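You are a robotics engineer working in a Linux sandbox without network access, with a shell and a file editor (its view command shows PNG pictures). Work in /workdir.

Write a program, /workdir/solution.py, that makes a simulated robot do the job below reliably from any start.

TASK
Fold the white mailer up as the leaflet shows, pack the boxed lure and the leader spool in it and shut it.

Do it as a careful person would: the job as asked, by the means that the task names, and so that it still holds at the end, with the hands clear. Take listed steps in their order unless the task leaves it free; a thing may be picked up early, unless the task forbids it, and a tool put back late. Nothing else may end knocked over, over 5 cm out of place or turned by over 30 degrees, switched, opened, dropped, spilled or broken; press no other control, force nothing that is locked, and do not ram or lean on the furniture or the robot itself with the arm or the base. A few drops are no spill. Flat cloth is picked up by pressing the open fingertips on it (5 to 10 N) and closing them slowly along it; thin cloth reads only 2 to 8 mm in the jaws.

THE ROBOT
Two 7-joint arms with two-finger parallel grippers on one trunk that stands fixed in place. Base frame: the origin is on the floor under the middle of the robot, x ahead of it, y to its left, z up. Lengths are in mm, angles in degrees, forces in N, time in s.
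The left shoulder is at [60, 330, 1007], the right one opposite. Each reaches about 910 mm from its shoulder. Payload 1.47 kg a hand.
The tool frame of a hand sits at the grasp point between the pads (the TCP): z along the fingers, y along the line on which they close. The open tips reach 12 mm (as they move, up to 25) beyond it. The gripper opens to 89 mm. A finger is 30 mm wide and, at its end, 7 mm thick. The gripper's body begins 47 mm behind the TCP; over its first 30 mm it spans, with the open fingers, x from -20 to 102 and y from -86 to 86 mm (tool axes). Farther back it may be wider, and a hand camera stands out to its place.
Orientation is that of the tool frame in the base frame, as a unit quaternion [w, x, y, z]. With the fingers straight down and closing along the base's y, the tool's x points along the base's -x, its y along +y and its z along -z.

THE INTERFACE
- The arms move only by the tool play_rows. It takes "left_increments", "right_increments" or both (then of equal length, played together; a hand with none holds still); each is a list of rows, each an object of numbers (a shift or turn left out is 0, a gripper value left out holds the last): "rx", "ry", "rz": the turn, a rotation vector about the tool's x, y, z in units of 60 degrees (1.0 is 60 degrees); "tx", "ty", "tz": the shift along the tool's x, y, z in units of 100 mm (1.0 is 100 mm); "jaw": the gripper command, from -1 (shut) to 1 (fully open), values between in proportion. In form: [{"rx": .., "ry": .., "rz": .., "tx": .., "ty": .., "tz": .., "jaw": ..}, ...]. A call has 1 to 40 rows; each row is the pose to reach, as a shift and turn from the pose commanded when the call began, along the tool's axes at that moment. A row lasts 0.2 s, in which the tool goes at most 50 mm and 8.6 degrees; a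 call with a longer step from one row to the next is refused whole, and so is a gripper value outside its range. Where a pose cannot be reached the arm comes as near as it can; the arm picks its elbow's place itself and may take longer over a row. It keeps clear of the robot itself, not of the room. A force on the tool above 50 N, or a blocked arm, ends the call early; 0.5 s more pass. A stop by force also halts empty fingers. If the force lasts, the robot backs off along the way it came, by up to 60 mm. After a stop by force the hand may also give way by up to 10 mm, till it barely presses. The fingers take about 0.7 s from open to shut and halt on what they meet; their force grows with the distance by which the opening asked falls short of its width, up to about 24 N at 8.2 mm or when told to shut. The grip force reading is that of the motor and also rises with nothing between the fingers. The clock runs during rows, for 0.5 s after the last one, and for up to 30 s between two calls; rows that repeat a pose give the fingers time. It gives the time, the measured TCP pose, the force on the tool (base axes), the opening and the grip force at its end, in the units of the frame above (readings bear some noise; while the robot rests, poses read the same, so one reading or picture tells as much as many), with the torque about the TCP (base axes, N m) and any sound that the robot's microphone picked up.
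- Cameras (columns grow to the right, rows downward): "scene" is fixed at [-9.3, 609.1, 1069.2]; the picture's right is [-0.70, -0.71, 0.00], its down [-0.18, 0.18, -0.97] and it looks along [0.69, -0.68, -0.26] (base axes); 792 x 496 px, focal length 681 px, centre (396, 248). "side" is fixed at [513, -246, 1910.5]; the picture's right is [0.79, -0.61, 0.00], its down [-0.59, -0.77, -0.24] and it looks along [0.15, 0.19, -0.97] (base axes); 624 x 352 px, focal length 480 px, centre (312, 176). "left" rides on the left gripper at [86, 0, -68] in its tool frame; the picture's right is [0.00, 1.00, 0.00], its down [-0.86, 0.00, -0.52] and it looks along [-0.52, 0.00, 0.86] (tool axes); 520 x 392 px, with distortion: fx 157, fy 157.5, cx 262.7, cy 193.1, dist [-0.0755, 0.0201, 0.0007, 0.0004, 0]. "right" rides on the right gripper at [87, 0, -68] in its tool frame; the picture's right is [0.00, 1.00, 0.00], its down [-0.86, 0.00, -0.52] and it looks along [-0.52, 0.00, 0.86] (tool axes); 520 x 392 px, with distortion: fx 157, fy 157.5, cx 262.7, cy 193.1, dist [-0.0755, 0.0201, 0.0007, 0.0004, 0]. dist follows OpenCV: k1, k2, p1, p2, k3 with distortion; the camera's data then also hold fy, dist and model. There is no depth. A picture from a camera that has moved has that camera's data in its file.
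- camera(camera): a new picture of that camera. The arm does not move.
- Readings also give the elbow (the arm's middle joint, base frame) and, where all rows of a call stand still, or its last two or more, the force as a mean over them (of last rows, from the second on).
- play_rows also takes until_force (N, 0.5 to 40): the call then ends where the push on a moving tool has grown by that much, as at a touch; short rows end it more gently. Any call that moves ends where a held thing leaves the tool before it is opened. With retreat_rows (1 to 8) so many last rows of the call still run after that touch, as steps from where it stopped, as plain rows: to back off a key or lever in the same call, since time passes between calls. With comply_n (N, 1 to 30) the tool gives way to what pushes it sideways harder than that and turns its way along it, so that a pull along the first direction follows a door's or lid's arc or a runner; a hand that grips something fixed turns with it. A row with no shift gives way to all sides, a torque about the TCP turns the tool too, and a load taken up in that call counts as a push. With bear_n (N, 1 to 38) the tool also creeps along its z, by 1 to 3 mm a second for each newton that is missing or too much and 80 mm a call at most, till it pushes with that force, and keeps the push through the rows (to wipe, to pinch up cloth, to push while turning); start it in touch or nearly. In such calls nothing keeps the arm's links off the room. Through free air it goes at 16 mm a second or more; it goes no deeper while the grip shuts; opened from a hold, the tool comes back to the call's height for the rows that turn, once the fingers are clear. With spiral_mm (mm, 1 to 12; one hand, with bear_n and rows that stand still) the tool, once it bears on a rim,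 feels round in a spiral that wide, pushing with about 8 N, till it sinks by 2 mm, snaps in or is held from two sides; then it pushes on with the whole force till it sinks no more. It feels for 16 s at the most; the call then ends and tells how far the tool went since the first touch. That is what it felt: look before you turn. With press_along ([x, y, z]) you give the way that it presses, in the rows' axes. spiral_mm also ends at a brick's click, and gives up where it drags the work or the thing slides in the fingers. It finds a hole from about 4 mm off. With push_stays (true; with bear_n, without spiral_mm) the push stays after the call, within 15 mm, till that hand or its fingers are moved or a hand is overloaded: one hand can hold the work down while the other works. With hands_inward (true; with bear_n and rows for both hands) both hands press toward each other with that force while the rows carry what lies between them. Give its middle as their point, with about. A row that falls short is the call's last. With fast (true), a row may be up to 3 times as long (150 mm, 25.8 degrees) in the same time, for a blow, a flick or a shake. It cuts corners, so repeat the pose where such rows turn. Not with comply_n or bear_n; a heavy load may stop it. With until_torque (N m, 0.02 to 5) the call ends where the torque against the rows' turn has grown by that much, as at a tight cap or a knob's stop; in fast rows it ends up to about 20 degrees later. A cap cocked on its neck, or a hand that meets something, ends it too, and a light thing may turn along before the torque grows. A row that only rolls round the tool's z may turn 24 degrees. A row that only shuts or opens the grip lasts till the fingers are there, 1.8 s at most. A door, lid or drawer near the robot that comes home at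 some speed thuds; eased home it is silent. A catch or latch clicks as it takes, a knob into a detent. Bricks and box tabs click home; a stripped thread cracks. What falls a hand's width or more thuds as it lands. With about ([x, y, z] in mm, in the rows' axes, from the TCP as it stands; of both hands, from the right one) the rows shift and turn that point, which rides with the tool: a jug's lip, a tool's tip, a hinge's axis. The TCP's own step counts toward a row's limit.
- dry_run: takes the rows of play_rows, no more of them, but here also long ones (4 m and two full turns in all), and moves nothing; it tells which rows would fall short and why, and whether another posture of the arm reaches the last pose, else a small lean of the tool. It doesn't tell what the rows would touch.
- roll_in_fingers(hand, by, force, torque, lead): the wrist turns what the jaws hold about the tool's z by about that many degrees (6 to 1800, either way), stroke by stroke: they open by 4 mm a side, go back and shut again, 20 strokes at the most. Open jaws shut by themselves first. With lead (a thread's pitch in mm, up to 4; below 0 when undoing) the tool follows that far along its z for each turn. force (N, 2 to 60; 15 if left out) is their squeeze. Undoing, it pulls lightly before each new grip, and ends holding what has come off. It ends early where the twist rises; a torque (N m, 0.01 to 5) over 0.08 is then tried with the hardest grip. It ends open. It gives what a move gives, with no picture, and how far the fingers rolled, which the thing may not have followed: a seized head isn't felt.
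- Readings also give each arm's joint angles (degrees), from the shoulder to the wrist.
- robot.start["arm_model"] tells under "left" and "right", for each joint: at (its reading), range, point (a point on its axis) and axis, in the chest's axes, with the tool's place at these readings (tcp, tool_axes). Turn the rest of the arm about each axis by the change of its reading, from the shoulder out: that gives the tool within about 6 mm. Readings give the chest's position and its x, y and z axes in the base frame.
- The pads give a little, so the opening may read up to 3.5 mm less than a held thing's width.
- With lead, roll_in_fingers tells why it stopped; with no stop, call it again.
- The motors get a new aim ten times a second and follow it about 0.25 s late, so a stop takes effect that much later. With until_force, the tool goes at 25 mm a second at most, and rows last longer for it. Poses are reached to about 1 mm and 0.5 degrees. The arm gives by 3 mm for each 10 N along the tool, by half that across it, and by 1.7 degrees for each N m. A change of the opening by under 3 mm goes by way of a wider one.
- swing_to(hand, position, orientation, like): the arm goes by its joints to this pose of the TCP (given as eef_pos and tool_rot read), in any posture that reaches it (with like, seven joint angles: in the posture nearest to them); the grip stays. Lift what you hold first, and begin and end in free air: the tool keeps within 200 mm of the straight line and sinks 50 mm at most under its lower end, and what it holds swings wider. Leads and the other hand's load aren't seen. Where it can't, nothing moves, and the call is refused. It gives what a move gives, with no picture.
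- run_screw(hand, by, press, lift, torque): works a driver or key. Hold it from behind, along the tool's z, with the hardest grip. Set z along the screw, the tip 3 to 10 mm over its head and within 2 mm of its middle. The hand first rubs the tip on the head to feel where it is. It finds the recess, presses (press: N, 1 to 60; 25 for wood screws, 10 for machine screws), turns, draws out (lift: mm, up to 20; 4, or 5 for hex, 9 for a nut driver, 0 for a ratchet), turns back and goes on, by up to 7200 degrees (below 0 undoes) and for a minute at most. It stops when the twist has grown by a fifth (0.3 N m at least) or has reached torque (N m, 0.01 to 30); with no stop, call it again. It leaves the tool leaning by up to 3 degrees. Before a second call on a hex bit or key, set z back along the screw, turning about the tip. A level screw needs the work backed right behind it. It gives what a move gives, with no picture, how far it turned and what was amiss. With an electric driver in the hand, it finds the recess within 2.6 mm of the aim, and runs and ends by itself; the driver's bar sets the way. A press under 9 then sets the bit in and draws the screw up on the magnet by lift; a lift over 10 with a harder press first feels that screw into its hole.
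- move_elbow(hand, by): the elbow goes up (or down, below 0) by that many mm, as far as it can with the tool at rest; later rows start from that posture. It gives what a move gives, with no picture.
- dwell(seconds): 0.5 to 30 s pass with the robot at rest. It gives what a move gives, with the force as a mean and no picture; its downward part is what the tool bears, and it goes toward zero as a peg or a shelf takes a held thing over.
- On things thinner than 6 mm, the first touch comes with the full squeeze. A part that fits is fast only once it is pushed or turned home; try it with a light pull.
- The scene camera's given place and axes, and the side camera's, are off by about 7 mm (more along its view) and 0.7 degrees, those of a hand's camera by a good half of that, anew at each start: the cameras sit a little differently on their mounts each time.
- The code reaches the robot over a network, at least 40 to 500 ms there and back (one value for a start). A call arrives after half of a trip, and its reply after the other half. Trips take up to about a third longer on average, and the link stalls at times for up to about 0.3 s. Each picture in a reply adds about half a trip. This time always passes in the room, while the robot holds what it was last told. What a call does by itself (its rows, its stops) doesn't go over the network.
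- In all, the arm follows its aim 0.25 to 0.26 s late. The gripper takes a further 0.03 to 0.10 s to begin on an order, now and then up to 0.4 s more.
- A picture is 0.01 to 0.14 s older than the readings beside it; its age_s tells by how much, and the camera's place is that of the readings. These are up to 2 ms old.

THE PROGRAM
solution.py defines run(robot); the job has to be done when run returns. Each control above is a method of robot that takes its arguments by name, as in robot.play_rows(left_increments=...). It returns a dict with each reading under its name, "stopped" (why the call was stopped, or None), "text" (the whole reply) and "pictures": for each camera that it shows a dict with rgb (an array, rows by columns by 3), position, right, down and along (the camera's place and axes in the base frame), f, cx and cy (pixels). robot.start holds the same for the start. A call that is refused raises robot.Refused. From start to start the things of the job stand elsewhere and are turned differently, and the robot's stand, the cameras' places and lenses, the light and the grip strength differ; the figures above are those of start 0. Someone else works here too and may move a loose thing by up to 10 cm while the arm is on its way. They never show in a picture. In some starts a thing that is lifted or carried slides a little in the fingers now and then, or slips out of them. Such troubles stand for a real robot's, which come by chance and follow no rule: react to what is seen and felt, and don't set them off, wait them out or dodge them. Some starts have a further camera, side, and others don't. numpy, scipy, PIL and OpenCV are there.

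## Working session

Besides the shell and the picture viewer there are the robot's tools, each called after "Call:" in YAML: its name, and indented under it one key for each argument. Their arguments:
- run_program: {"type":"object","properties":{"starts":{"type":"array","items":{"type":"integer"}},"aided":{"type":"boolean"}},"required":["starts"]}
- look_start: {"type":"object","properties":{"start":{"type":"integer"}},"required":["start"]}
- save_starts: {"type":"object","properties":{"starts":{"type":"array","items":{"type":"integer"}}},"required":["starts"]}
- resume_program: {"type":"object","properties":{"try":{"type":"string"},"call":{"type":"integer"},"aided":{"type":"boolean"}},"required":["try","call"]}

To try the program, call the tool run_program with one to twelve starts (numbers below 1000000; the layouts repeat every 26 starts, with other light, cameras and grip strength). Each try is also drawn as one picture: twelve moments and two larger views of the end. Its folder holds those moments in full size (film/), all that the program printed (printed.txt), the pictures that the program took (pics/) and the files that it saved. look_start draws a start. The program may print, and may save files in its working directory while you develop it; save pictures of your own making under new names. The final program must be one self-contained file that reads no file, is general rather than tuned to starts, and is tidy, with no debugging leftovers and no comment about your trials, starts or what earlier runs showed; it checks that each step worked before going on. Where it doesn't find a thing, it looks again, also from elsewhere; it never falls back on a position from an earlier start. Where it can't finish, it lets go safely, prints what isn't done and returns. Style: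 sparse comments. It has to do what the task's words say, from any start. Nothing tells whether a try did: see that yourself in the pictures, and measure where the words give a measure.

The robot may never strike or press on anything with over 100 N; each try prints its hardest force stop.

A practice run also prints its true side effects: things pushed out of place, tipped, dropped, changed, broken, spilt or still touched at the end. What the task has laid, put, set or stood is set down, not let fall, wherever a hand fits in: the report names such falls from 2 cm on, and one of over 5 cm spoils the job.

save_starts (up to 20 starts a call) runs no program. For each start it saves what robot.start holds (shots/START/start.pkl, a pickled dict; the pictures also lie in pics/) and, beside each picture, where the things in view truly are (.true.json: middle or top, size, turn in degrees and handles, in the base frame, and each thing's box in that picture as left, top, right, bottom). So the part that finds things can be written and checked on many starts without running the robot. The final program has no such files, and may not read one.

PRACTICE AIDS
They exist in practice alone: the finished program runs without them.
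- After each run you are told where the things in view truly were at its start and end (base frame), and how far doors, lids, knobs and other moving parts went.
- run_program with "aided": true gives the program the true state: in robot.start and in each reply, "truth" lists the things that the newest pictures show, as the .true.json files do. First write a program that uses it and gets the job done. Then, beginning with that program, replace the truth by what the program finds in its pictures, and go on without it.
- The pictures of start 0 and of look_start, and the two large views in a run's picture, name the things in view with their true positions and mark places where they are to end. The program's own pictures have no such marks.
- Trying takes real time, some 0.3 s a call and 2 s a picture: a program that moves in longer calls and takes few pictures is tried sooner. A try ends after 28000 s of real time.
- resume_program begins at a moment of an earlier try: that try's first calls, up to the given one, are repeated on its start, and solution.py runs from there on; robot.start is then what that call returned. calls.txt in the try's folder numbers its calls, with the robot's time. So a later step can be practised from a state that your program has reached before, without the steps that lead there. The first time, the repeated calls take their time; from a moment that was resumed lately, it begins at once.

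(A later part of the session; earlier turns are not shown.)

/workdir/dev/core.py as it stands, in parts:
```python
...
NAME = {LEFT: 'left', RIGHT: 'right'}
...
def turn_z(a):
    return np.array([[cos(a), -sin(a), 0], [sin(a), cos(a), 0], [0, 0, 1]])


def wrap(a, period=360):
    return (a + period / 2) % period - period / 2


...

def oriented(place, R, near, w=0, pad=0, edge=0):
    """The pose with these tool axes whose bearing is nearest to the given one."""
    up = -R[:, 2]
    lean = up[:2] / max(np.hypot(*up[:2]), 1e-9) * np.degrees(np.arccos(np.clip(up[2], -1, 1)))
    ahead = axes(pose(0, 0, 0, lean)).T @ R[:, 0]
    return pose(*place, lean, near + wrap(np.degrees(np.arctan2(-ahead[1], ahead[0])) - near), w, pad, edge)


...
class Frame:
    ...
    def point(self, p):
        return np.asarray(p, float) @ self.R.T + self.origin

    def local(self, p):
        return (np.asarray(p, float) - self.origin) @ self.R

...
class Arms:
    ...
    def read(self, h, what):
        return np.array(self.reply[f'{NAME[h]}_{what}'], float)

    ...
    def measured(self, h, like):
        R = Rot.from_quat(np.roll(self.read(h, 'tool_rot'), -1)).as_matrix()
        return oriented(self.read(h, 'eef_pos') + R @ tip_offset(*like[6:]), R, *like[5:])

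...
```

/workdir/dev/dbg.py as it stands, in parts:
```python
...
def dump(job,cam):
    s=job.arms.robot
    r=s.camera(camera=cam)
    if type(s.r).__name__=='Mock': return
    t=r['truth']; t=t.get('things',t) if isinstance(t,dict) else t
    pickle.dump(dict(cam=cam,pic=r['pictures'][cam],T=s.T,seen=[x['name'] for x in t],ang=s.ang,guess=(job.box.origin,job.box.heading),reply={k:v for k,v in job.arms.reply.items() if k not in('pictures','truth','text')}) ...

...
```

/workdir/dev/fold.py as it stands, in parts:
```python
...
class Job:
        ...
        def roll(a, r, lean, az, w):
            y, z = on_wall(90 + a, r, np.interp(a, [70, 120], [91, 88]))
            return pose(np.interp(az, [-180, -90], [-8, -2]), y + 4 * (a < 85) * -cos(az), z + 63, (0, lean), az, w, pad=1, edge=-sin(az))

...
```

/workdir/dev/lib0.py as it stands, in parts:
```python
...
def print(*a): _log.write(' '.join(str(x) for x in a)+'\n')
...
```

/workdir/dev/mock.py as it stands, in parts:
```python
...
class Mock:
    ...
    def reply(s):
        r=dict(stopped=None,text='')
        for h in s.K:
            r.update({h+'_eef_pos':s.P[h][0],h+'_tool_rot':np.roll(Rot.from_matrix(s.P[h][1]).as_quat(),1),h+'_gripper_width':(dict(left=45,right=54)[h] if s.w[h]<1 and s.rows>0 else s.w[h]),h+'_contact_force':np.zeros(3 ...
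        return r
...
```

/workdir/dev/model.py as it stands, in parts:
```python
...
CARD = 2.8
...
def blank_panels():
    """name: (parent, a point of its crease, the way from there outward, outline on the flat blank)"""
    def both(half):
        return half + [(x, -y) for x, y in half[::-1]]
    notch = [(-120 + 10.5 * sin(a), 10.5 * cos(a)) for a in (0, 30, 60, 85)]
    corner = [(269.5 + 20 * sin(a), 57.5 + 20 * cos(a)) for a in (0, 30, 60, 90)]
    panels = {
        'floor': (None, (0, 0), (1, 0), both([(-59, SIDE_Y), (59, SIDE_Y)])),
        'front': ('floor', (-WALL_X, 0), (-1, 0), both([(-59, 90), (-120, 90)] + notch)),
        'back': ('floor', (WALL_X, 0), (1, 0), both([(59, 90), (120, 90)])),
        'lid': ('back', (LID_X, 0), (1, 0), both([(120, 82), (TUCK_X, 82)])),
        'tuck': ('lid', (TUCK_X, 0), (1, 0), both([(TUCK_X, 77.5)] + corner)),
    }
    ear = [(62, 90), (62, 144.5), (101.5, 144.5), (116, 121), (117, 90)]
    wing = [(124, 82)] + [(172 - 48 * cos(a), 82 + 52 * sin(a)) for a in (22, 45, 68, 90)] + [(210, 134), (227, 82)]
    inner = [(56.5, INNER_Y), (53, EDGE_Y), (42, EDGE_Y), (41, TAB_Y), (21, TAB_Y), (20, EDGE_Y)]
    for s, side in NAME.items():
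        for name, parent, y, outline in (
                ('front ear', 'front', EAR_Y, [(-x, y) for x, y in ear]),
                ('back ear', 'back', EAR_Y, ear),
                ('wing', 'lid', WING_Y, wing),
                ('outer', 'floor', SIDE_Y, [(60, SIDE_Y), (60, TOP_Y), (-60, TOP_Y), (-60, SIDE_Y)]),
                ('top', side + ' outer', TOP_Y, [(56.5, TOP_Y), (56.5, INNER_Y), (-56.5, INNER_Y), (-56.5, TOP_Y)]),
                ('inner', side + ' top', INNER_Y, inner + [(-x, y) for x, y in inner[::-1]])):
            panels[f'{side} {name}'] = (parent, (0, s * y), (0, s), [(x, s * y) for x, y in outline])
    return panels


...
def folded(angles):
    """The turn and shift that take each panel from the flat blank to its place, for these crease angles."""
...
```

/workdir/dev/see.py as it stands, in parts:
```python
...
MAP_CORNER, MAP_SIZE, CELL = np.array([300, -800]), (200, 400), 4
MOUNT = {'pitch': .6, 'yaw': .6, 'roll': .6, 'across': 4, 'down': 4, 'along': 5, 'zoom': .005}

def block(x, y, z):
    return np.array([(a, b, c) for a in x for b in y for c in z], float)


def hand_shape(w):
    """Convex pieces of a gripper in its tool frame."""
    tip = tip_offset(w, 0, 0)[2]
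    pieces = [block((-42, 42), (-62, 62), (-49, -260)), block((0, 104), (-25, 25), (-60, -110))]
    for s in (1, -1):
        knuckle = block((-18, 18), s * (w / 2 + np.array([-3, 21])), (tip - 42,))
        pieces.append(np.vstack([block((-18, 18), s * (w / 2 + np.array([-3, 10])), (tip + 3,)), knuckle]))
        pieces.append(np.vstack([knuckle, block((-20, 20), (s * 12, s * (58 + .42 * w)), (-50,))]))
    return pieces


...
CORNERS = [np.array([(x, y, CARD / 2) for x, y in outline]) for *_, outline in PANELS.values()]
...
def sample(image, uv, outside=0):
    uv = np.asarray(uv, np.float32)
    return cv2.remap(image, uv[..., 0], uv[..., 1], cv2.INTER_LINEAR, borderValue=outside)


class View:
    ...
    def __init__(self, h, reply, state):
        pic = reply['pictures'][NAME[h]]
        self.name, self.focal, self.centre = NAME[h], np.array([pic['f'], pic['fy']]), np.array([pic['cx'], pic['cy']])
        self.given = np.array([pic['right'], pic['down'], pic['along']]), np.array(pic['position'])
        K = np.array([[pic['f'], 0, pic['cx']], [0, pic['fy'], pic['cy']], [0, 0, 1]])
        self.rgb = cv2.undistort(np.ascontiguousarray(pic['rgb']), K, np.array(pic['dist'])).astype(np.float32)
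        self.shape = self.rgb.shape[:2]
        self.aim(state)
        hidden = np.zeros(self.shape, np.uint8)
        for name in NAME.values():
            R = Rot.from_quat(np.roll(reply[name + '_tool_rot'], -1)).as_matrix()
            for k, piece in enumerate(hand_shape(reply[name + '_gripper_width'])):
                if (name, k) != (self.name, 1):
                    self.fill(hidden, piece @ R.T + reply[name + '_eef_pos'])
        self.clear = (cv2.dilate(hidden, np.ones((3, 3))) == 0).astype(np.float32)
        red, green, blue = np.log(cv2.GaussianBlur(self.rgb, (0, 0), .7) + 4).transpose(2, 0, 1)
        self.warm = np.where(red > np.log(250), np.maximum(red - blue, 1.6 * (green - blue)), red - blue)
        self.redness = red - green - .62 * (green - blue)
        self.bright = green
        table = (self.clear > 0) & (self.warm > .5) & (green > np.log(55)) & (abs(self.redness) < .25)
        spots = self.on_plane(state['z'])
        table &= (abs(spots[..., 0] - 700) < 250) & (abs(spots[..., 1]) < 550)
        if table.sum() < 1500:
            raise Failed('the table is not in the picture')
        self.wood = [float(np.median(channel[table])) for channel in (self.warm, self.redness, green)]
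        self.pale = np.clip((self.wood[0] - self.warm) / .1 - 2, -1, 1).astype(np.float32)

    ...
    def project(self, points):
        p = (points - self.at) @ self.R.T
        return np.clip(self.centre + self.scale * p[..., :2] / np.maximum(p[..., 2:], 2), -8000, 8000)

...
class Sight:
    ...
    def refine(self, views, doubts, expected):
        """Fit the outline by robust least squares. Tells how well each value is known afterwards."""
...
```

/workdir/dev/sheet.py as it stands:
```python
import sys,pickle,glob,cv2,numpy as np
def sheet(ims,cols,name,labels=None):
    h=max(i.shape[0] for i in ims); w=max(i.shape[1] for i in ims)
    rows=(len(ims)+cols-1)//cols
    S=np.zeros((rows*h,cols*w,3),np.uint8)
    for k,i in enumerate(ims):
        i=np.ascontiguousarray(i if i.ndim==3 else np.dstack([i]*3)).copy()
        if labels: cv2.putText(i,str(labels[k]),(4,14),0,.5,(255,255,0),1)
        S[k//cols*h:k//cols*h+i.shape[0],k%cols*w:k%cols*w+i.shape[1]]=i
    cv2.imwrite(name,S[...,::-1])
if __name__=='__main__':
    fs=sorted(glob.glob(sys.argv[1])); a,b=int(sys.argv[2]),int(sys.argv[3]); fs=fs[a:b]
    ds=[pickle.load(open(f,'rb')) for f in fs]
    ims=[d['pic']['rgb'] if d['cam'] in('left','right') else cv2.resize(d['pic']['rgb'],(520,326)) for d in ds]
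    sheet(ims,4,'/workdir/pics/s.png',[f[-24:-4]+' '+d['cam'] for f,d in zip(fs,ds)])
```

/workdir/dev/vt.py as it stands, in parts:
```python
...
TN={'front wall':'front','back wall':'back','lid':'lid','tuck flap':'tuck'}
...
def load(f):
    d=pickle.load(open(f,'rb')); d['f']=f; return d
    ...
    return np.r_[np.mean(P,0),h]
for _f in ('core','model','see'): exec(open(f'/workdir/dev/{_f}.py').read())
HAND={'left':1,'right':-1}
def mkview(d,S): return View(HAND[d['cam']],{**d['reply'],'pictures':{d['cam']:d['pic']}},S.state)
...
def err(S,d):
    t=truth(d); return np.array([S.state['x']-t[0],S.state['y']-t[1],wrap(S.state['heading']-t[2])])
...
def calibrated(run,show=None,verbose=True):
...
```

View /workdir/pics/s.png

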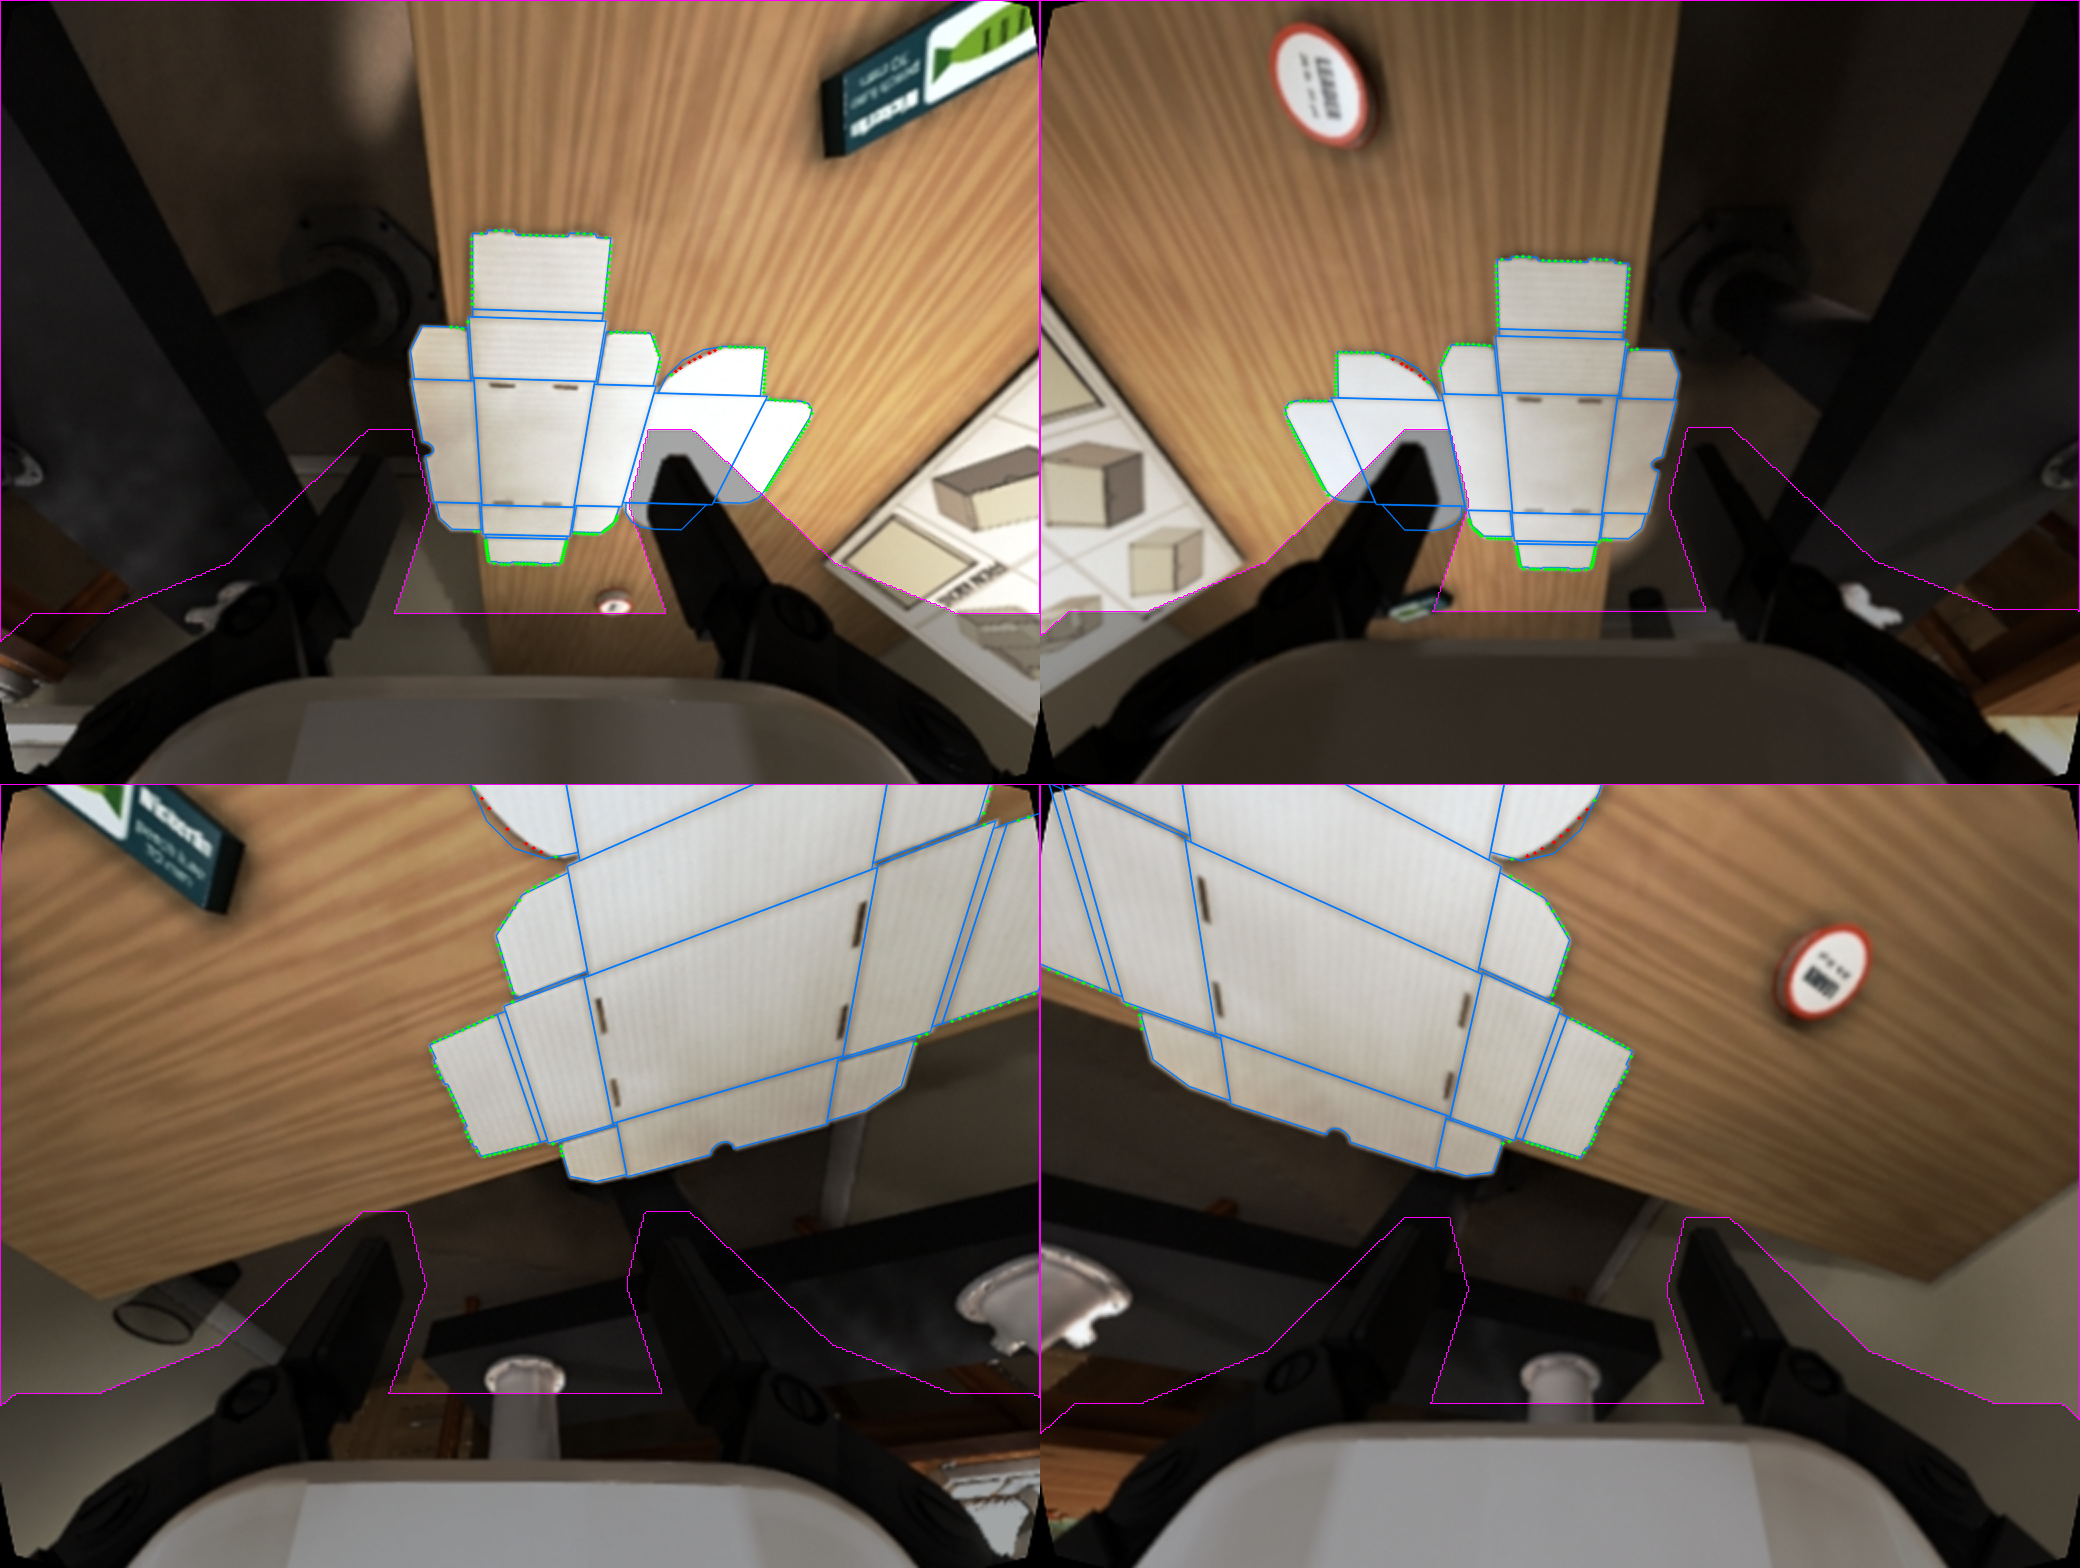

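```bash
cd /workdir/dev; cat > /tmp/a.py <<'E'
import sys,time,os; sys.path.insert(0,'/workdir/dev')
from vt import *
import json
# local coordinates of the parts on the flat blank, from saved starts
acc={}
for f in glob.glob('/workdir/shots/*/pics/*side*.true.json')+glob.glob('/workdir/shots/*/pics/*scene*.true.json'):
    T=json.load(open(f)); T=T.get('things',T) if isinstance(T,dict) else T
    T={t['name']:t for t in T}
    if 'white mailer' not in T: continue
    m=T['white mailer']; F=Frame(*m['centre'][:2],740,m['yaw']+90)
    for n,t in T.items():
        if n[13:] in TN:
            for k in('centre','pivot'): acc.setdefault((TN[n[13:]],k),[]).append(F.local(t[k]))
L={k:np.mean(v,0) for k,v in acc.items()}
for k in list(L):
    if k[0].startswith('left'):
        o=('right'+k[0][4:],k[1]); a=(L[k]+L[o]*[1,-1,1])/2; L[k]=a; L[o]=a*[1,-1,1]
    elif not k[0].startswith('right'): L[k][1]=0
for k,v in L.items(): v[2]=1.4; print(k,v)
pickle.dump(L,open('/workdir/dev/parts.pkl','wb'))
E
python3 /tmp/a.py; cat >> vt.py <<'E'
PARTS=pickle.load(open('/workdir/dev/parts.pkl','rb'))
def truth(d):
    m=d['T']['white mailer']; A=[np.zeros(2)];B=[m['centre'][:2]]; F=folded(d['ang'])
    for n in d['seen']:
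        k=TN.get(n[13:])
        if k:
            for w in('centre','pivot'):
                A.append((F[k][0]@PARTS[k,w]+F[k][1])[:2]); B.append(d['T'][n][w][:2])
    A,B=np.array(A),np.array(B,float); h0=m['yaw']+90
    a,b=A-A.mean(0),B-B.mean(0); I=(a**2).sum()/.33**2*np.radians(1)**2
    h=np.degrees(np.arctan2((a[:,0]*b[:,1]-a[:,1]*b[:,0]).sum(),(a*b).sum())); h=h0+np.clip(wrap(h-h0)*I/(I+1/.29**2),-.5,.5)
    return np.r_[B.mean(0)-turn_z(h)[:2,:2]@A.mean(0),wrap(h)]
RUNS=['056_start110','056_start111','056_start113','056_start115','056_start116','056_start121','056_start128','056_start129','055_start119','055_start126','055_start105','054_start108','054_start114','054_start118']
E
sed -i "s/'along': 5/'along': 7/" see.py
cat > /tmp/b.py <<'E'
import sys,time; sys.path.insert(0,'/workdir/dev')
from vt import *
acc=0;n=0
for run in RUNS:
    S,V,cal=calibrated(run)
    for d in cal:
        v=mkview(d,S); u,w=np.meshgrid(np.arange(-135,305,.25),np.arange(240,-240,-.25))
        X=Frame(*(S.state[k] for k in('x','y','z','heading'))).point(np.dstack([u,w,u*0+CARD])); uv=v.project(X)
        wt=sample(v.clear,uv)*(200/np.linalg.norm(X-v.at,axis=2))**6
        acc=acc+sample(v.rgb,uv)*wt[...,None]; n=n+wt
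acc=acc+acc[::-1]; n=n+n[::-1]
im=np.uint8(acc/n[...,None])[:980].copy()
for c in CORNERS: cv2.polylines(im,[np.int32(np.c_[(c[:,0]+135)*4,(240-c[:,1])*4]*16)],True,(0,120,255),1,cv2.LINE_AA,4)
for x in range(-120,300,20): cv2.putText(im,str(x),((x+135)*4,970),0,.4,(255,0,0)); cv2.line(im,((x+135)*4,0),((x+135)*4,20),(255,0,0))
cv2.imwrite('/workdir/pics/s.png',im[...,::-1]); np.save('/tmp/avg.npy',(acc/n[...,None]))
E
python3 /tmp/b.py | grep start
```

```text
('right inner', 'centre') [  -0.15 -191.21    1.4 ]
('right inner', 'pivot') [  -0.32 -161.16    1.4 ]
('right top', 'centre') [  -0.12 -158.02    1.4 ]
('right top', 'pivot') [  -0.05 -154.37    1.4 ]
('right outer', 'centre') [  -0.04 -124.09    1.4 ]
('right outer', 'pivot') [ -0.03 -93.28   1.4 ]
('right back ear', 'centre') [  88.1  -116.06    1.4 ]
('right back ear', 'pivot') [ 90.23 -89.94   1.4 ]
('right front ear', 'centre') [ -88.26 -116.13    1.4 ]
('right front ear', 'pivot') [-90.54 -89.92   1.4 ]
('right wing', 'centre') [ 178.08 -104.89    1.4 ]
('right wing', 'pivot') [175.76 -82.1    1.4 ]
('back', 'centre') [89.55  0.    1.4 ]
('back', 'pivot') [58.99  0.    1.4 ]
('front', 'centre') [-89.31   0.     1.4 ]
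('front', 'pivot') [-59.04   0.     1.4 ]
('lid', 'centre') [177.17   0.     1.4 ]
('lid', 'pivot') [119.79   0.     1.4 ]
('tuck', 'centre') [261.46   0.     1.4 ]
('tuck', 'pivot') [234.25   0.     1.4 ]
('left wing', 'centre') [178.08 104.89   1.4 ]
('left wing', 'pivot') [175.76  82.1    1.4 ]
('left back ear', 'centre') [ 88.1  116.06   1.4 ]
('left back ear', 'pivot') [90.23 89.94  1.4 ]
('left front ear', 'centre') [-88.26 116.13   1.4 ]
('left front ear', 'pivot') [-90.54  89.92   1.4 ]
('left top', 'centre') [ -0.12 158.02   1.4 ]
('left top', 'pivot') [ -0.05 154.37   1.4 ]
('left inner', 'centre') [ -0.15 191.21   1.4 ]
('left inner', 'pivot') [ -0.32 161.16   1.4 ]
('left outer', 'centre') [ -0.04 124.09   1.4 ]
('left outer', 'pivot') [-0.03 93.28  1.4 ]
056_start110 0.87 [ 4.35 -3.53 -0.56] [ 5.03 -2.53 -0.36] cal [-0.29  0.44  0.47] 770 827 0.22 bl [0.18 0.25 0.16 0.26 0.11 0.19] 
056_start111 0.86 [-1.69 -4.23  0.01] [-2.66 -7.07 -0.99] cal [-0.16 -0.42 -0.25] 778 839 0.27 bl [0.26 0.33 0.3  0.47 0.22 0.37] 
056_start113 0.85 [ 0.56 -5.38  0.96] [-1.46 -6.46 -0.16] cal [ 0.19  0.43 -0.24] 723 819 0.32 bl [0.38 0.35 0.33 0.47 0.4  0.55] 
056_start115 0.88 [ 3.44 -3.82  0.6 ] [ 2.   -3.96 -0.47] cal [ 0.67  0.02 -0.51] 780 834 0.24 bl [0.02 0.1  0.09 0.03 0.1  0.11] 
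056_start116 0.89 [-2.23 -1.05 -0.89] [-2.41 -2.35 -0.23] cal [ 0.   -0.04  0.27] 779 832 0.22 bl [ 0.18  0.01  0.11  0.06  0.14 -0.02] 
056_start121 0.88 [ 4.59 -2.87  0.33] [ 5.   -2.76 -0.16] cal [-0.39  0.29  0.39] 779 835 0.24 bl [0.14 0.18 0.11 0.24 0.07 0.04] 
056_start128 0.87 [-2.92 -4.01  2.1 ] [-1.71 -2.73  0.79] cal [ 0.18 -0.26 -0.33] 781 841 0.23 bl [0.23 0.31 0.21 0.41 0.22 0.41] 
056_start129 0.90 [5.33 1.83 1.01] [ 4.27  1.97 -0.2 ] cal [-0.09  0.35  0.35] 786 837 0.22 bl [0.03 0.02 0.12 0.14 0.1  0.07] 
055_start119 0.88 [ 0.25 -0.85 -0.2 ] [-0.06  0.79 -0.19] cal [ 0.2   0.47 -0.02] 773 833 0.29 bl [ 0.03 -0.19 -0.16 -0.14  0.01 -0.21] 
055_start126 0.88 [ 5.35  0.25 -1.29] [ 3.46 -0.34 -0.25] cal [ 0.11 -0.66 -0.42] 776 831 0.24 bl [0.08 0.06 0.03 0.21 0.14 0.21] 
055_start105 0.88 [ 4.43  3.36 -0.11] [2.25 3.66 0.02] cal [ 0.14 -0.01  0.51] 764 823 0.28 bl [0.25 0.21 0.28 0.3  0.39 0.38] 
054_start108 0.87 [-2.67  5.93  0.12] [-6.04  5.71 -0.4 ] cal [0.23 0.59 0.24] 735 824 0.39 bl [0.32 0.22 0.35 0.33 0.46 0.35] 
054_start114 0.85 [ 3.28 -4.13 -0.06] [-0.03 -1.85 -0.01] cal [-0.08  0.02  0.29] 784 841 0.30 bl [ 0.09 -0.12 -0.04 -0.18 -0.05 -0.26] 
054_start118 0.89 [-1.28  1.18 -0.69] [-1.44 -2.04  0.2 ] cal [ 0.21 -0.29 -0.39] 824 884 0.22 bl [0.19 0.19 0.22 0.28 0.13 0.23] 
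```

View /workdir/pics/s.png

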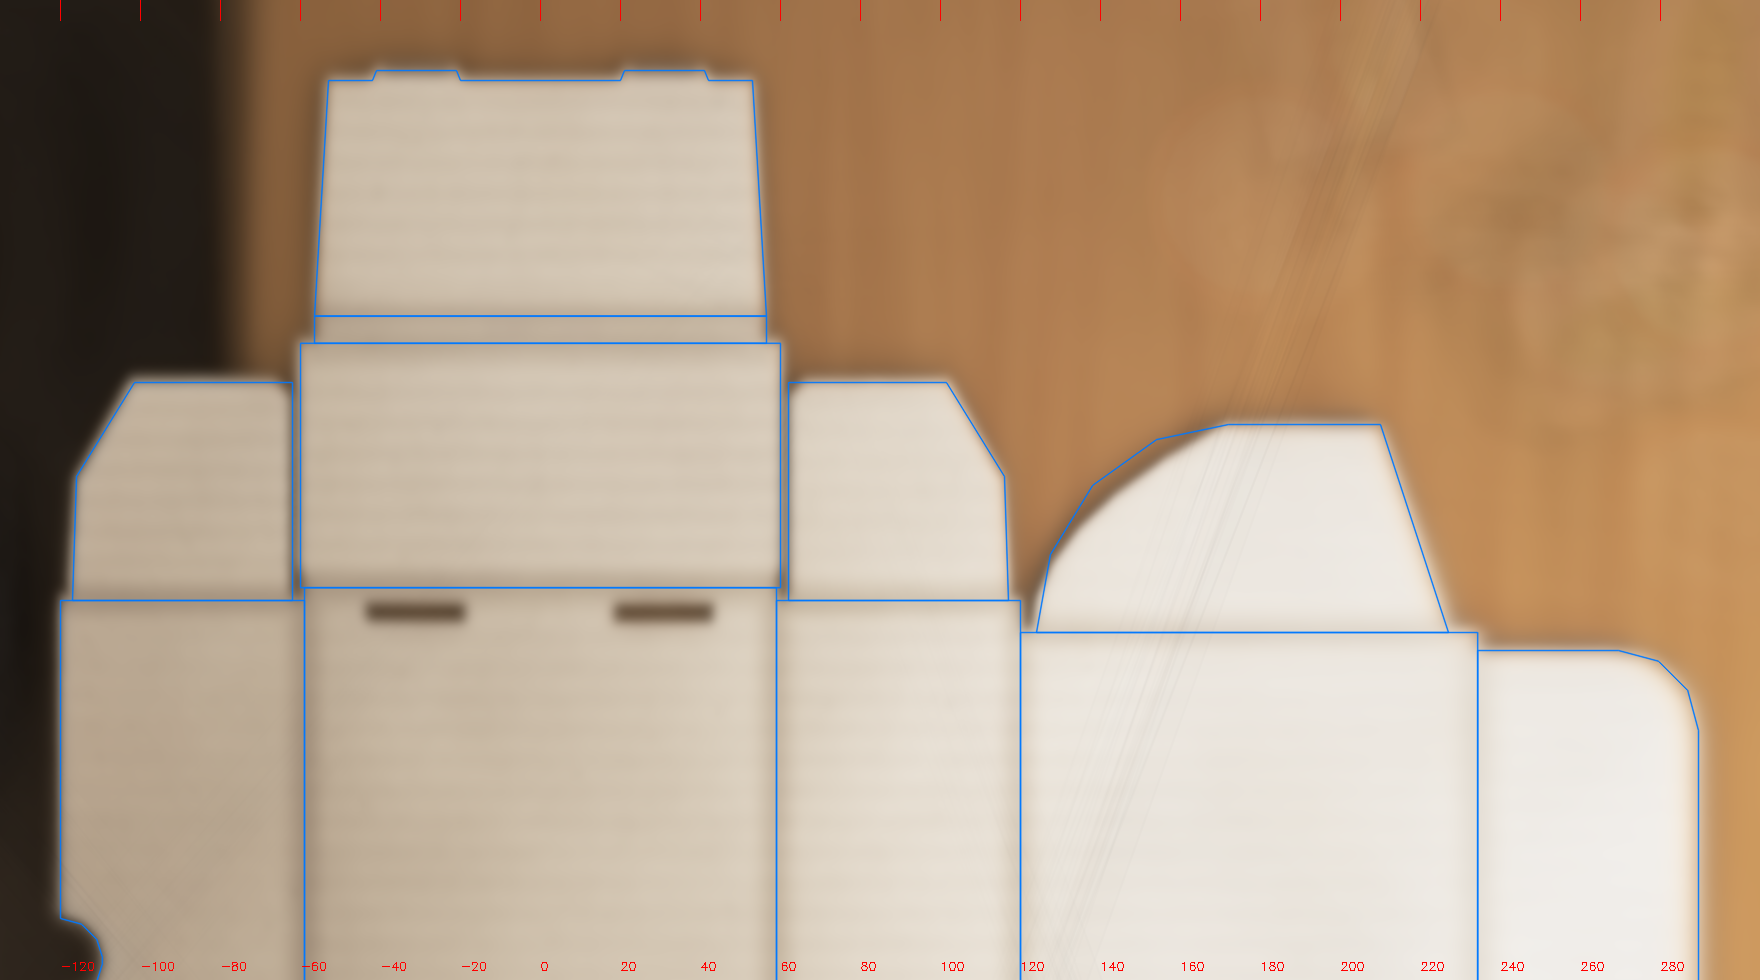

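```bash
cd /workdir/dev; python3 - <<'E'
s=open('model.py').read()
old=s[s.index("    wing = ["):s.index("    inner = [(56.5")]
s=s.replace(old,"    wing = [(124, 82), (125.3, 93.5), (128.5, 101), (134, 107.5), (153, 123.3), (171, 134), (210, 134), (227, 82)]\n")
open('model.py','w').write(s)
E
cat > /tmp/b.py <<'E'
import sys,time; sys.path.insert(0,'/workdir/dev')
from vt import *
np.set_printoptions(precision=2)
for run in ['056_start110','056_start115']:
    S,V,cal=calibrated(run)
    for d in V[:24]:
        if d['cam']=='scene': continue
        p=d['pic']; r=d['reply']; R=Rot.from_quat(np.roll(r[d['cam']+'_tool_rot'],-1)).as_matrix()
        C=np.array([p['right'],p['down'],p['along']])
        print(d['f'][-7:-4],d['cam'],(p['position']-r[d['cam']+'_eef_pos'])@R,Rot.from_matrix(C@R).as_euler('xyz',degrees=True),p['age_s'],truth(d),len(d['seen']),r['chest position'],r['chest axes'][0])
    for d in cal:
        s0=dict(S.state); S.refine([mkview(d,S)],{'x':20,'y':20,'heading':6},dict(S.state)); print(err(S,d)); S.state=s0
E
python3 /tmp/b.py
```

```text
056_start110 0.87 [ 4.35  0.47 -0.56] [ 4.95 -2.55 -0.37] cal [-0.35  0.47  0.46] 825 826 0.20 bl [0.18 0.28 0.16 0.32 0.13 0.29] 
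     [ 0.04 -0.25  0.75  0.24 -0.37  2.84  0.02 -0.04 -0.33  0.74  2.25  2.66  0.11  0.05]
003 left [ 86.8  -0.7 -67.3] [ -0.11  31.11 -90.07] 0.094 [579.65  47.53 -17.44] 16 [0.1, -0.1, 1006.9] [1.0, 0.0, 0.0001]
004 right [ 85.6   -0.96 -67.5 ] [ -0.04  31.21 -90.19] 0.104 [579.65  47.53 -17.44] 16 [0.1, -0.1, 1006.9] [1.0, 0.0, 0.0001]
010 left [ 85.47  -0.39 -67.63] [ -0.08  31.18 -90.08] 0.083 [528.53  21.83  -6.99] 16 [0.2, -0.1, 1006.9] [1.0, 0.0, 0.0]
015 left [ 85.46   0.23 -67.45] [ -0.11  31.18 -90.05] 0.09 [505.77   9.68  -1.58] 16 [0.2, -0.1, 1006.9] [1.0, 0.0, 0.0]
017 left [ 86.41  -1.12 -67.74] [ -0.08  31.02 -90.02] 0.091 [505.77   9.68  -1.58] 16 [0.2, -0.1, 1006.9] [1.0, 0.0, 0.0]
018 right [ 86.09  -0.94 -67.66] [  0.06  31.22 -90.06] 0.078 [505.77   9.68  -1.58] 16 [0.2, -0.1, 1006.9] [1.0, 0.0, 0.0]
020 left [ 85.45   0.15 -67.67] [ -0.03  31.17 -90.  ] 0.088 [505.77   9.68  -1.58] 16 [0.2, -0.1, 1006.9] [1.0, 0.0, 0.0]
021 right [ 87.91  -0.22 -67.56] [ -0.05  31.21 -90.03] 0.085 [505.77   9.68  -1.58] 16 [0.2, -0.1, 1006.9] [1.0, 0.0, 0.0]
023 left [ 87.82   0.72 -67.04] [  0.05  31.18 -90.  ] 0.086 [505.77   9.68  -1.58] 16 [0.2, -0.1, 1006.9] [1.0, 0.0, 0.0]
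024 right [ 85.78   1.16 -67.64] [ -0.04  31.   -90.07] 0.073 [505.77   9.68  -1.58] 16 [0.2, -0.1, 1006.9] [1.0, 0.0, 0.0]
032 right [ 85.14   0.48 -67.84] [ -0.03  31.04 -90.13] 0.099 [506.7   10.45  -1.58] 16 [-0.2, -0.1, 1006.9] [1.0, 0.0, 0.0004]
037 left [ 87.53   0.   -68.06] [ -0.01  31.02 -90.04] 0.089 [511.44  12.28  -3.97] 16 [-0.1, -0.1, 1006.9] [1.0, 0.0, 0.0003]
053 left [ 86.82  -0.89 -67.53] [ -0.17  30.99 -90.08] 0.081 [507.91  11.75  -2.98] 16 [-0.2, 0.0, 1006.9] [1.0, 0.0, 0.0005]
064 right [ 86.4   -1.14 -67.6 ] [  0.05  31.21 -89.96] 0.079 [507.51  10.93  -2.72] 16 [-0.0, -0.3, 1007.0] [1.0, 0.0, 0.0]
068 right [ 86.21  -1.04 -67.74] [  0.02  31.06 -90.01] 0.073 [508.1   12.14  -2.69] 16 [-0.2, -0.3, 1007.0] [1.0, 0.0, 0.0002]
073 right [ 86.21  -1.04 -67.74] [  0.02  31.06 -90.02] 0.081 [585.27   7.93  -0.14] 16 [-0.2, -0.3, 1007.0] [1.0, 0.0, 0.0002]
082 right [ 86.16  -1.24 -68.02] [  0.04  31.17 -89.95] 0.087 [586.96   9.11   0.83] 16 [-0.1, -0.3, 1007.0] [1.0, 0.0, 0.0001]
093 right [ 88.14  -0.34 -67.66] [ -0.1   31.29 -90.07] 0.101 [587.19   8.2    0.78] 16 [-0.1, -0.3, 1007.0] [1.0, 0.0, 0.0001]
110 left [ 86.5   -1.15 -67.48] [ -0.14  31.13 -90.03] 0.088 [586.12  10.5    0.59] 16 [-0.1, -0.3, 1007.0] [1.0, 0.0, 0.0001]
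117 left [ 86.7   -1.35 -67.48] [ -0.13  31.14 -90.  ] 0.101 [585.64  10.03   0.15] 16 [-0.2, -0.3, 1007.0] [1.0, 0.0, 0.0002]
126 left [ 86.88  -1.15 -67.67] [ -0.12  31.1  -89.99] 0.102 [585.25  10.06   0.01] 16 [-0.1, -0.3, 1007.0] [1.0, 0.0, 0.0001]
137 left [ 85.13   0.42 -67.45] [ -0.08  31.12 -89.99] 0.108 [585.86  11.47   0.18] 16 [-0.1, -0.3, 1007.0] [1.0, 0.0, 0.0001]
156 left [ 86.6   -0.95 -67.3 ] [ -0.13  31.13 -90.03] 0.09 [584.92   8.8    0.02] 16 [-0.0, -0.3, 1007.0] [1.0, 0.0, 0.0]
[-0.42  0.43  0.43]
[-0.21  0.68  0.43]
[-0.36  0.54  0.45]
[-0.25  0.01  0.45]
[-0.38  0.42  0.49]
[-0.51  0.47  0.47]
056_start115 0.87 [ 3.44 -3.82  0.6 ] [ 2.07 -4.13 -0.5 ] cal [ 0.64  0.02 -0.52] 836 839 0.22 bl [0.03 0.15 0.1  0.08 0.12 0.16] 
     [ 0.44 -0.14 -0.19  3.46  0.54  9.61  0.35  0.51 -0.42 -0.17  0.98  2.78 -5.62  0.27]
003 left [ 85.9    1.68 -67.5 ] [  0.16  31.03 -89.88] 0.027 [568.56 -96.18  11.4 ] 16 [-0.0, 0.0, 1007.0] [1.0, 0.0, 0.0]
004 right [ 86.51   1.8  -67.94] [  0.05  31.15 -89.86] 0.03 [568.56 -96.18  11.4 ] 16 [-0.0, 0.0, 1007.0] [1.0, 0.0, 0.0]
010 left [ 88.39   0.29 -67.81] [ -0.04  31.07 -89.93] 0.027 [506.25 -32.     1.86] 16 [0.1, 0.1, 1007.0] [1.0, 0.0, -0.0001]
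015 left [ 88.09   0.56 -66.79] [ -0.02  31.04 -89.87] 0.041 [507.45  20.8   -1.22] 16 [-0.0, 0.0, 1007.0] [1.0, 0.0, 0.0]
017 left [ 85.99   1.84 -67.56] [  0.11  30.98 -89.97] 0.051 [507.45  20.8   -1.22] 16 [-0.0, 0.0, 1007.0] [1.0, 0.0, 0.0]
018 right [ 86.9    1.9  -67.38] [  0.03  31.27 -89.87] 0.04 [507.45  20.8   -1.22] 16 [-0.0, 0.0, 1007.0] [1.0, 0.0, 0.0]
020 left [ 88.03  -0.46 -67.28] [ -0.01  31.1  -89.84] 0.049 [507.45  20.8   -1.22] 16 [-0.0, 0.0, 1007.0] [1.0, 0.0, 0.0]
021 right [ 85.06  -0.03 -67.43] [ -0.13  30.99 -90.06] 0.038 [507.45  20.8   -1.22] 16 [-0.0, 0.0, 1007.0] [1.0, 0.0, 0.0]
023 left [ 85.7   -1.23 -67.1 ] [  0.09  31.32 -89.89] 0.053 [507.45  20.8   -1.22] 16 [-0.0, 0.0, 1007.0] [1.0, 0.0, 0.0]
024 right [ 87.43  -0.98 -67.65] [  0.08  31.07 -89.91] 0.019 [507.45  20.8   -1.22] 16 [-0.0, 0.0, 1007.0] [1.0, 0.0, 0.0]
032 right [ 88.46  -0.38 -67.51] [  0.21  31.22 -89.78] 0.033 [508.37  21.07  -1.17] 16 [-0.4, 0.0, 1007.0] [1.0, 0.0, 0.0005]
037 left [ 85.45  -0.44 -66.43] [  0.26  31.22 -89.87] 0.036 [511.05  22.39  -2.24] 16 [-0.5, -0.1, 1007.0] [1.0, 0.0001, 0.0004]
053 left [ 85.91   1.6  -67.2 ] [  0.16  31.02 -89.96] 0.023 [507.89  21.73  -1.3 ] 16 [-0.5, 0.1, 1006.8] [1.0, 0.0, 0.0005]
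064 right [ 86.71   1.75 -67.6 ] [ -0.07  31.25 -89.97] 0.029 [507.52  20.3   -1.27] 16 [-0.0, 0.1, 1007.0] [1.0, 0.0, 0.0]
068 right [ 86.71   1.51 -67.6 ] [  0.03  31.24 -89.79] 0.05 [505.95  22.82  -0.72] 16 [-0.2, 0.1, 1007.0] [1.0, 0.0, 0.0002]
072 right [ 86.71   1.61 -67.6 ] [  0.02  31.25 -89.8 ] 0.039 [587.15   6.97   0.28] 16 [-0.2, 0.1, 1007.0] [1.0, 0.0, 0.0002]
081 right [ 86.64   1.77 -67.44] [  0.06  31.22 -89.87] 0.036 [589.11   8.33   1.17] 16 [-0.2, 0.1, 1007.0] [1.0, 0.0, 0.0002]
092 right [ 84.8   -0.05 -67.41] [  0.03  31.08 -89.89] 0.04 [590.39   6.96   0.67] 16 [-0.1, 0.1, 1007.0] [1.0, 0.0, 0.0001]
108 left [ 86.19   1.46 -67.58] [  0.22  31.03 -89.85] 0.024 [590.39   9.33   1.39] 16 [0.3, -0.1, 1007.2] [1.0, 0.0, 0.0]
115 left [ 86.29   1.56 -67.48] [  0.2   31.03 -89.86] 0.047 [591.76   9.55   0.9 ] 16 [0.1, -0.1, 1007.2] [1.0, 0.0, 0.0002]
124 left [ 86.3    1.82 -67.43] [  0.26  31.02 -89.79] 0.037 [591.81   9.43   1.14] 16 [0.2, -0.1, 1007.2] [1.0, 0.0, 0.0001]
135 left [ 88.47   0.2  -67.81] [  0.01  30.97 -89.75] 0.03 [592.29  10.58   0.98] 16 [0.2, 0.0, 1007.2] [1.0, 0.0, 0.0001]
153 left [ 86.48   1.54 -67.43] [  0.17  31.14 -89.85] 0.04 [590.83   9.59   1.05] 16 [0.0, -0.2, 1007.0] [1.0, 0.0, 0.0]
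[ 0.66  0.1  -0.58]
[ 0.67 -0.08 -0.5 ]
[ 0.69  0.19 -0.48]
[ 0.29 -0.43 -0.41]
[ 0.59 -0.02 -0.5 ]
[ 0.64  0.06 -0.53]
```

```bash
cd /workdir/dev; python3 - <<'E'
s=open('see.py').read()
s=s.replace("""        self.given = np.array([pic['right'], pic['down'], pic['along']]), np.array(pic['position'])
""","""        tools = {name: (np.array(reply[name + '_eef_pos']), quaternion_axes(reply[name + '_tool_rot'])) for name in NAME.values()}
        at, R = tools[self.name]
        self.given = np.array([pic['right'], pic['down'], pic['along']]), at + R @ CAMERA
""")
s=s.replace("""        for name in NAME.values():
            R = Rot.from_quat(np.roll(reply[name + '_tool_rot'], -1)).as_matrix()
""","""        for name, (at, R) in tools.items():
""").replace("piece @ R.T + reply[name + '_eef_pos'])","piece @ R.T + at)")
s=s.replace("MOUNT = {","CAMERA = np.array([86.5, 0, -67.6])\nMOUNT = {")
s=s.replace("""    pieces = [block((-42, 42), (-62, 62), (-49, -260)), block((0, 104), (-25, 25), (-60, -110))]
    for s in (1, -1):
        knuckle = block((-18, 18), s * (w / 2 + np.array([-3, 21])), (tip - 42,))
        pieces.append(np.vstack([block((-18, 18), s * (w / 2 + np.array([-3, 10])), (tip + 3,)), knuckle]))
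        pieces.append(np.vstack([knuckle, block((-20, 20), (s * 12, s * (58 + .42 * w)), (-50,))]))
""","""    pieces = [block((-40, 40), (-62, 62), (-51, -260)), block((0, 104), (-25, 25), (-60, -110))]
    for s in (1, -1):
        knuckle = block((-16, 16), s * (w / 2 + np.array([-1, 15])), (tip - 42,))
        pieces.append(np.vstack([block((-15, 15), s * (w / 2 + np.array([-1, 7])), (tip,)), knuckle]))
        pieces.append(np.vstack([knuckle, block((-18, 18), (s * (8 + .15 * w), s * (55 + .36 * w)), (-50,))]))
""")
open('see.py','w').write(s)
s=open('core.py').read()
s=s.replace("""def oriented(place""","""def quaternion_axes(q):
    return Rot.from_quat(np.roll(q, -1)).as_matrix()


def oriented(place""").replace("R = Rot.from_quat(np.roll(self.read(h, 'tool_rot'), -1)).as_matrix()","R = quaternion_axes(self.read(h, 'tool_rot'))")
open('core.py','w').write(s)
E
cat > /tmp/b.py <<'E'
import sys,time; sys.path.insert(0,'/workdir/dev')
from vt import *
C={}
for run in RUNS:
    S,V,cal=calibrated(run); C[run]=(S.state,S.bare)
pickle.dump(C,open('/tmp/cal.pkl','wb'))
sheet([np.uint8(b*255) for s,b in C.values()],4,'/workdir/pics/s.png')
E
python3 /tmp/b.py
```

```text
056_start110 0.90 [ 4.35 -3.53 -0.56] [ 4.05 -3.15 -0.34] cal [-0.2   0.34  0.06] 839 842 0.20 bl [0.25 0.34 0.13 0.44 0.23 0.33] 
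     [ 0.09 -0.09  0.37  0.61 -0.74  2.66 -0.01 -0.03 -0.14  0.41  2.94  2.75  0.    0.01]
056_start111 0.87 [-5.69 -0.23  0.01] [-7.59  5.27 -0.38] cal [-0.39 -0.46  0.06] 862 867 0.22 bl [0.22 0.3  0.13 0.34 0.06 0.18] 
     [ 0.12 -0.33  0.03  1.18  2.99 -6.36 -0.13  0.4   0.01  0.19 -0.49  4.09 -8.02  0.24]
056_start113 0.88 [ 0.56 -5.38  0.96] [-1.44 -6.29 -0.11] cal [-0.21 -0.01 -0.01] 848 849 0.17 bl [0.24 0.16 0.17 0.17 0.2  0.22] 
     [-0.12  0.02 -0.09  1.81 -4.62  6.5   0.06  0.66 -0.08  0.16 -1.25 -0.75 -1.91 -0.04]
056_start115 0.89 [ 3.44 -3.82  0.6 ] [ 3.76 -4.67 -0.51] cal [ 0.43  0.48 -0.  ] 852 855 0.21 bl [0.06 0.15 0.02 0.12 0.18 0.13] 
     [ 0.48 -0.44  0.24  2.71  0.18  9.86  0.28  0.51 -0.7   0.25  0.45  2.64 -5.57  0.3 ]
056_start116 0.92 [ 1.77 -1.05 -0.89] [-1.19 -2.35 -0.16] cal [-0.06 -0.23 -0.05] 862 862 0.19 bl [0.27 0.05 0.21 0.19 0.23 0.09] 
     [-0.06 -0.35  0.06 -1.31 -1.31 -1.48  0.09 -0.36  0.23  0.11  1.37 -0.84 -0.83  0.03]
056_start121 0.91 [ 0.59 -2.87  0.33] [ 0.82 -2.64  0.87] cal [-0.27  0.16  0.01] 849 851 0.19 bl [0.31 0.42 0.27 0.47 0.19 0.4 ] 
     [ 0.03  0.14 -0.14  5.89 -0.91  2.54  0.07  0.27 -0.3   0.2   3.04  0.87 -5.86  0.13]
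056_start128 0.89 [-2.92 -0.01 -0.9 ] [-1.98 -3.86  0.65] cal [-0.04 -0.2   0.01] 869 871 0.17 bl [ 0.1   0.15  0.04  0.15 -0.03  0.29] 
     [ 0.33 -0.18 -0.22  0.45  1.07 -9.52 -0.    0.22 -0.25  0.53 -2.25  1.74  3.43 -0.05]
056_start129 0.92 [5.33 1.83 1.01] [ 4.14  1.3  -0.22] cal [-0.14  0.16 -0.1 ] 866 867 0.19 bl [ 0.07  0.04 -0.03  0.08  0.09  0.05] 
     [ 0.23  0.26  0.28 -0.88 -0.83  2.25 -0.13 -0.51 -0.2   0.03  2.58  1.65 -4.5  -0.02]
055_start119 0.90 [ 0.25 -0.85 -0.2 ] [ 0.24  1.67 -0.22] cal [ 0.2   0.19 -0.03] 848 850 0.23 bl [ 0.31 -0.02  0.17  0.05  0.36  0.07] 
     [-0.15  0.17  0.23  2.36  2.72  1.97  0.27  0.16 -0.23  0.51 -0.84  0.75 -0.05  0.2 ]
055_start126 0.90 [ 5.35  0.25 -1.29] [ 3.23 -1.33 -0.06] cal [ 0.12 -0.34  0.1 ] 849 853 0.22 bl [0.05 0.18 0.1  0.26 0.18 0.42] 
     [-0.25 -0.05  0.02 -2.84  0.81  0.46  0.29  0.11 -0.03  0.05  2.41 -4.12 -1.85  0.3 ]
055_start105 0.91 [ 4.43  3.36 -0.11] [2.82 4.29 0.2 ] cal [ 0.05 -0.34  0.02] 853 855 0.17 bl [0.19 0.09 0.12 0.14 0.21 0.17] 
     [ 0.19  0.25 -0.25 -1.96  0.38 -1.52  0.11 -0.31 -0.28  0.11 -3.54 -1.38  2.16  0.24]
054_start108 0.90 [1.33 1.93 0.12] [-4.9   4.21 -0.38] cal [-0.03  0.09 -0.01] 862 862 0.23 bl [0.22 0.1  0.1  0.04 0.23 0.14] 
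     [ 0.1  -0.41  0.11  2.66  2.45  4.61  0.23  0.08 -0.14 -0.07  2.61 -2.18  5.25  0.06]
054_start114 0.86 [ 3.28 -4.13 -0.06] [ 1.3  -0.56 -0.02] cal [-0.   -0.12 -0.02] 857 857 0.21 bl [0.31 0.06 0.3  0.15 0.39 0.14] 
     [ -0.22   0.1    0.05  -0.16   0.75   0.16   0.08   0.45  -0.21  -0.05   5.62   3.57 -10.44   0.03]
054_start118 0.90 [-1.28  1.18 -0.69] [ 0.   -2.19  0.2 ] cal [-0.14 -0.07  0.1 ] 899 900 0.19 bl [0.32 0.36 0.23 0.34 0.25 0.41] 
     [ 0.39 -0.11  0.15  0.6  -0.3  -7.84  0.04  0.26  0.13 -0.06  0.53 -0.03  1.14  0.17]
```

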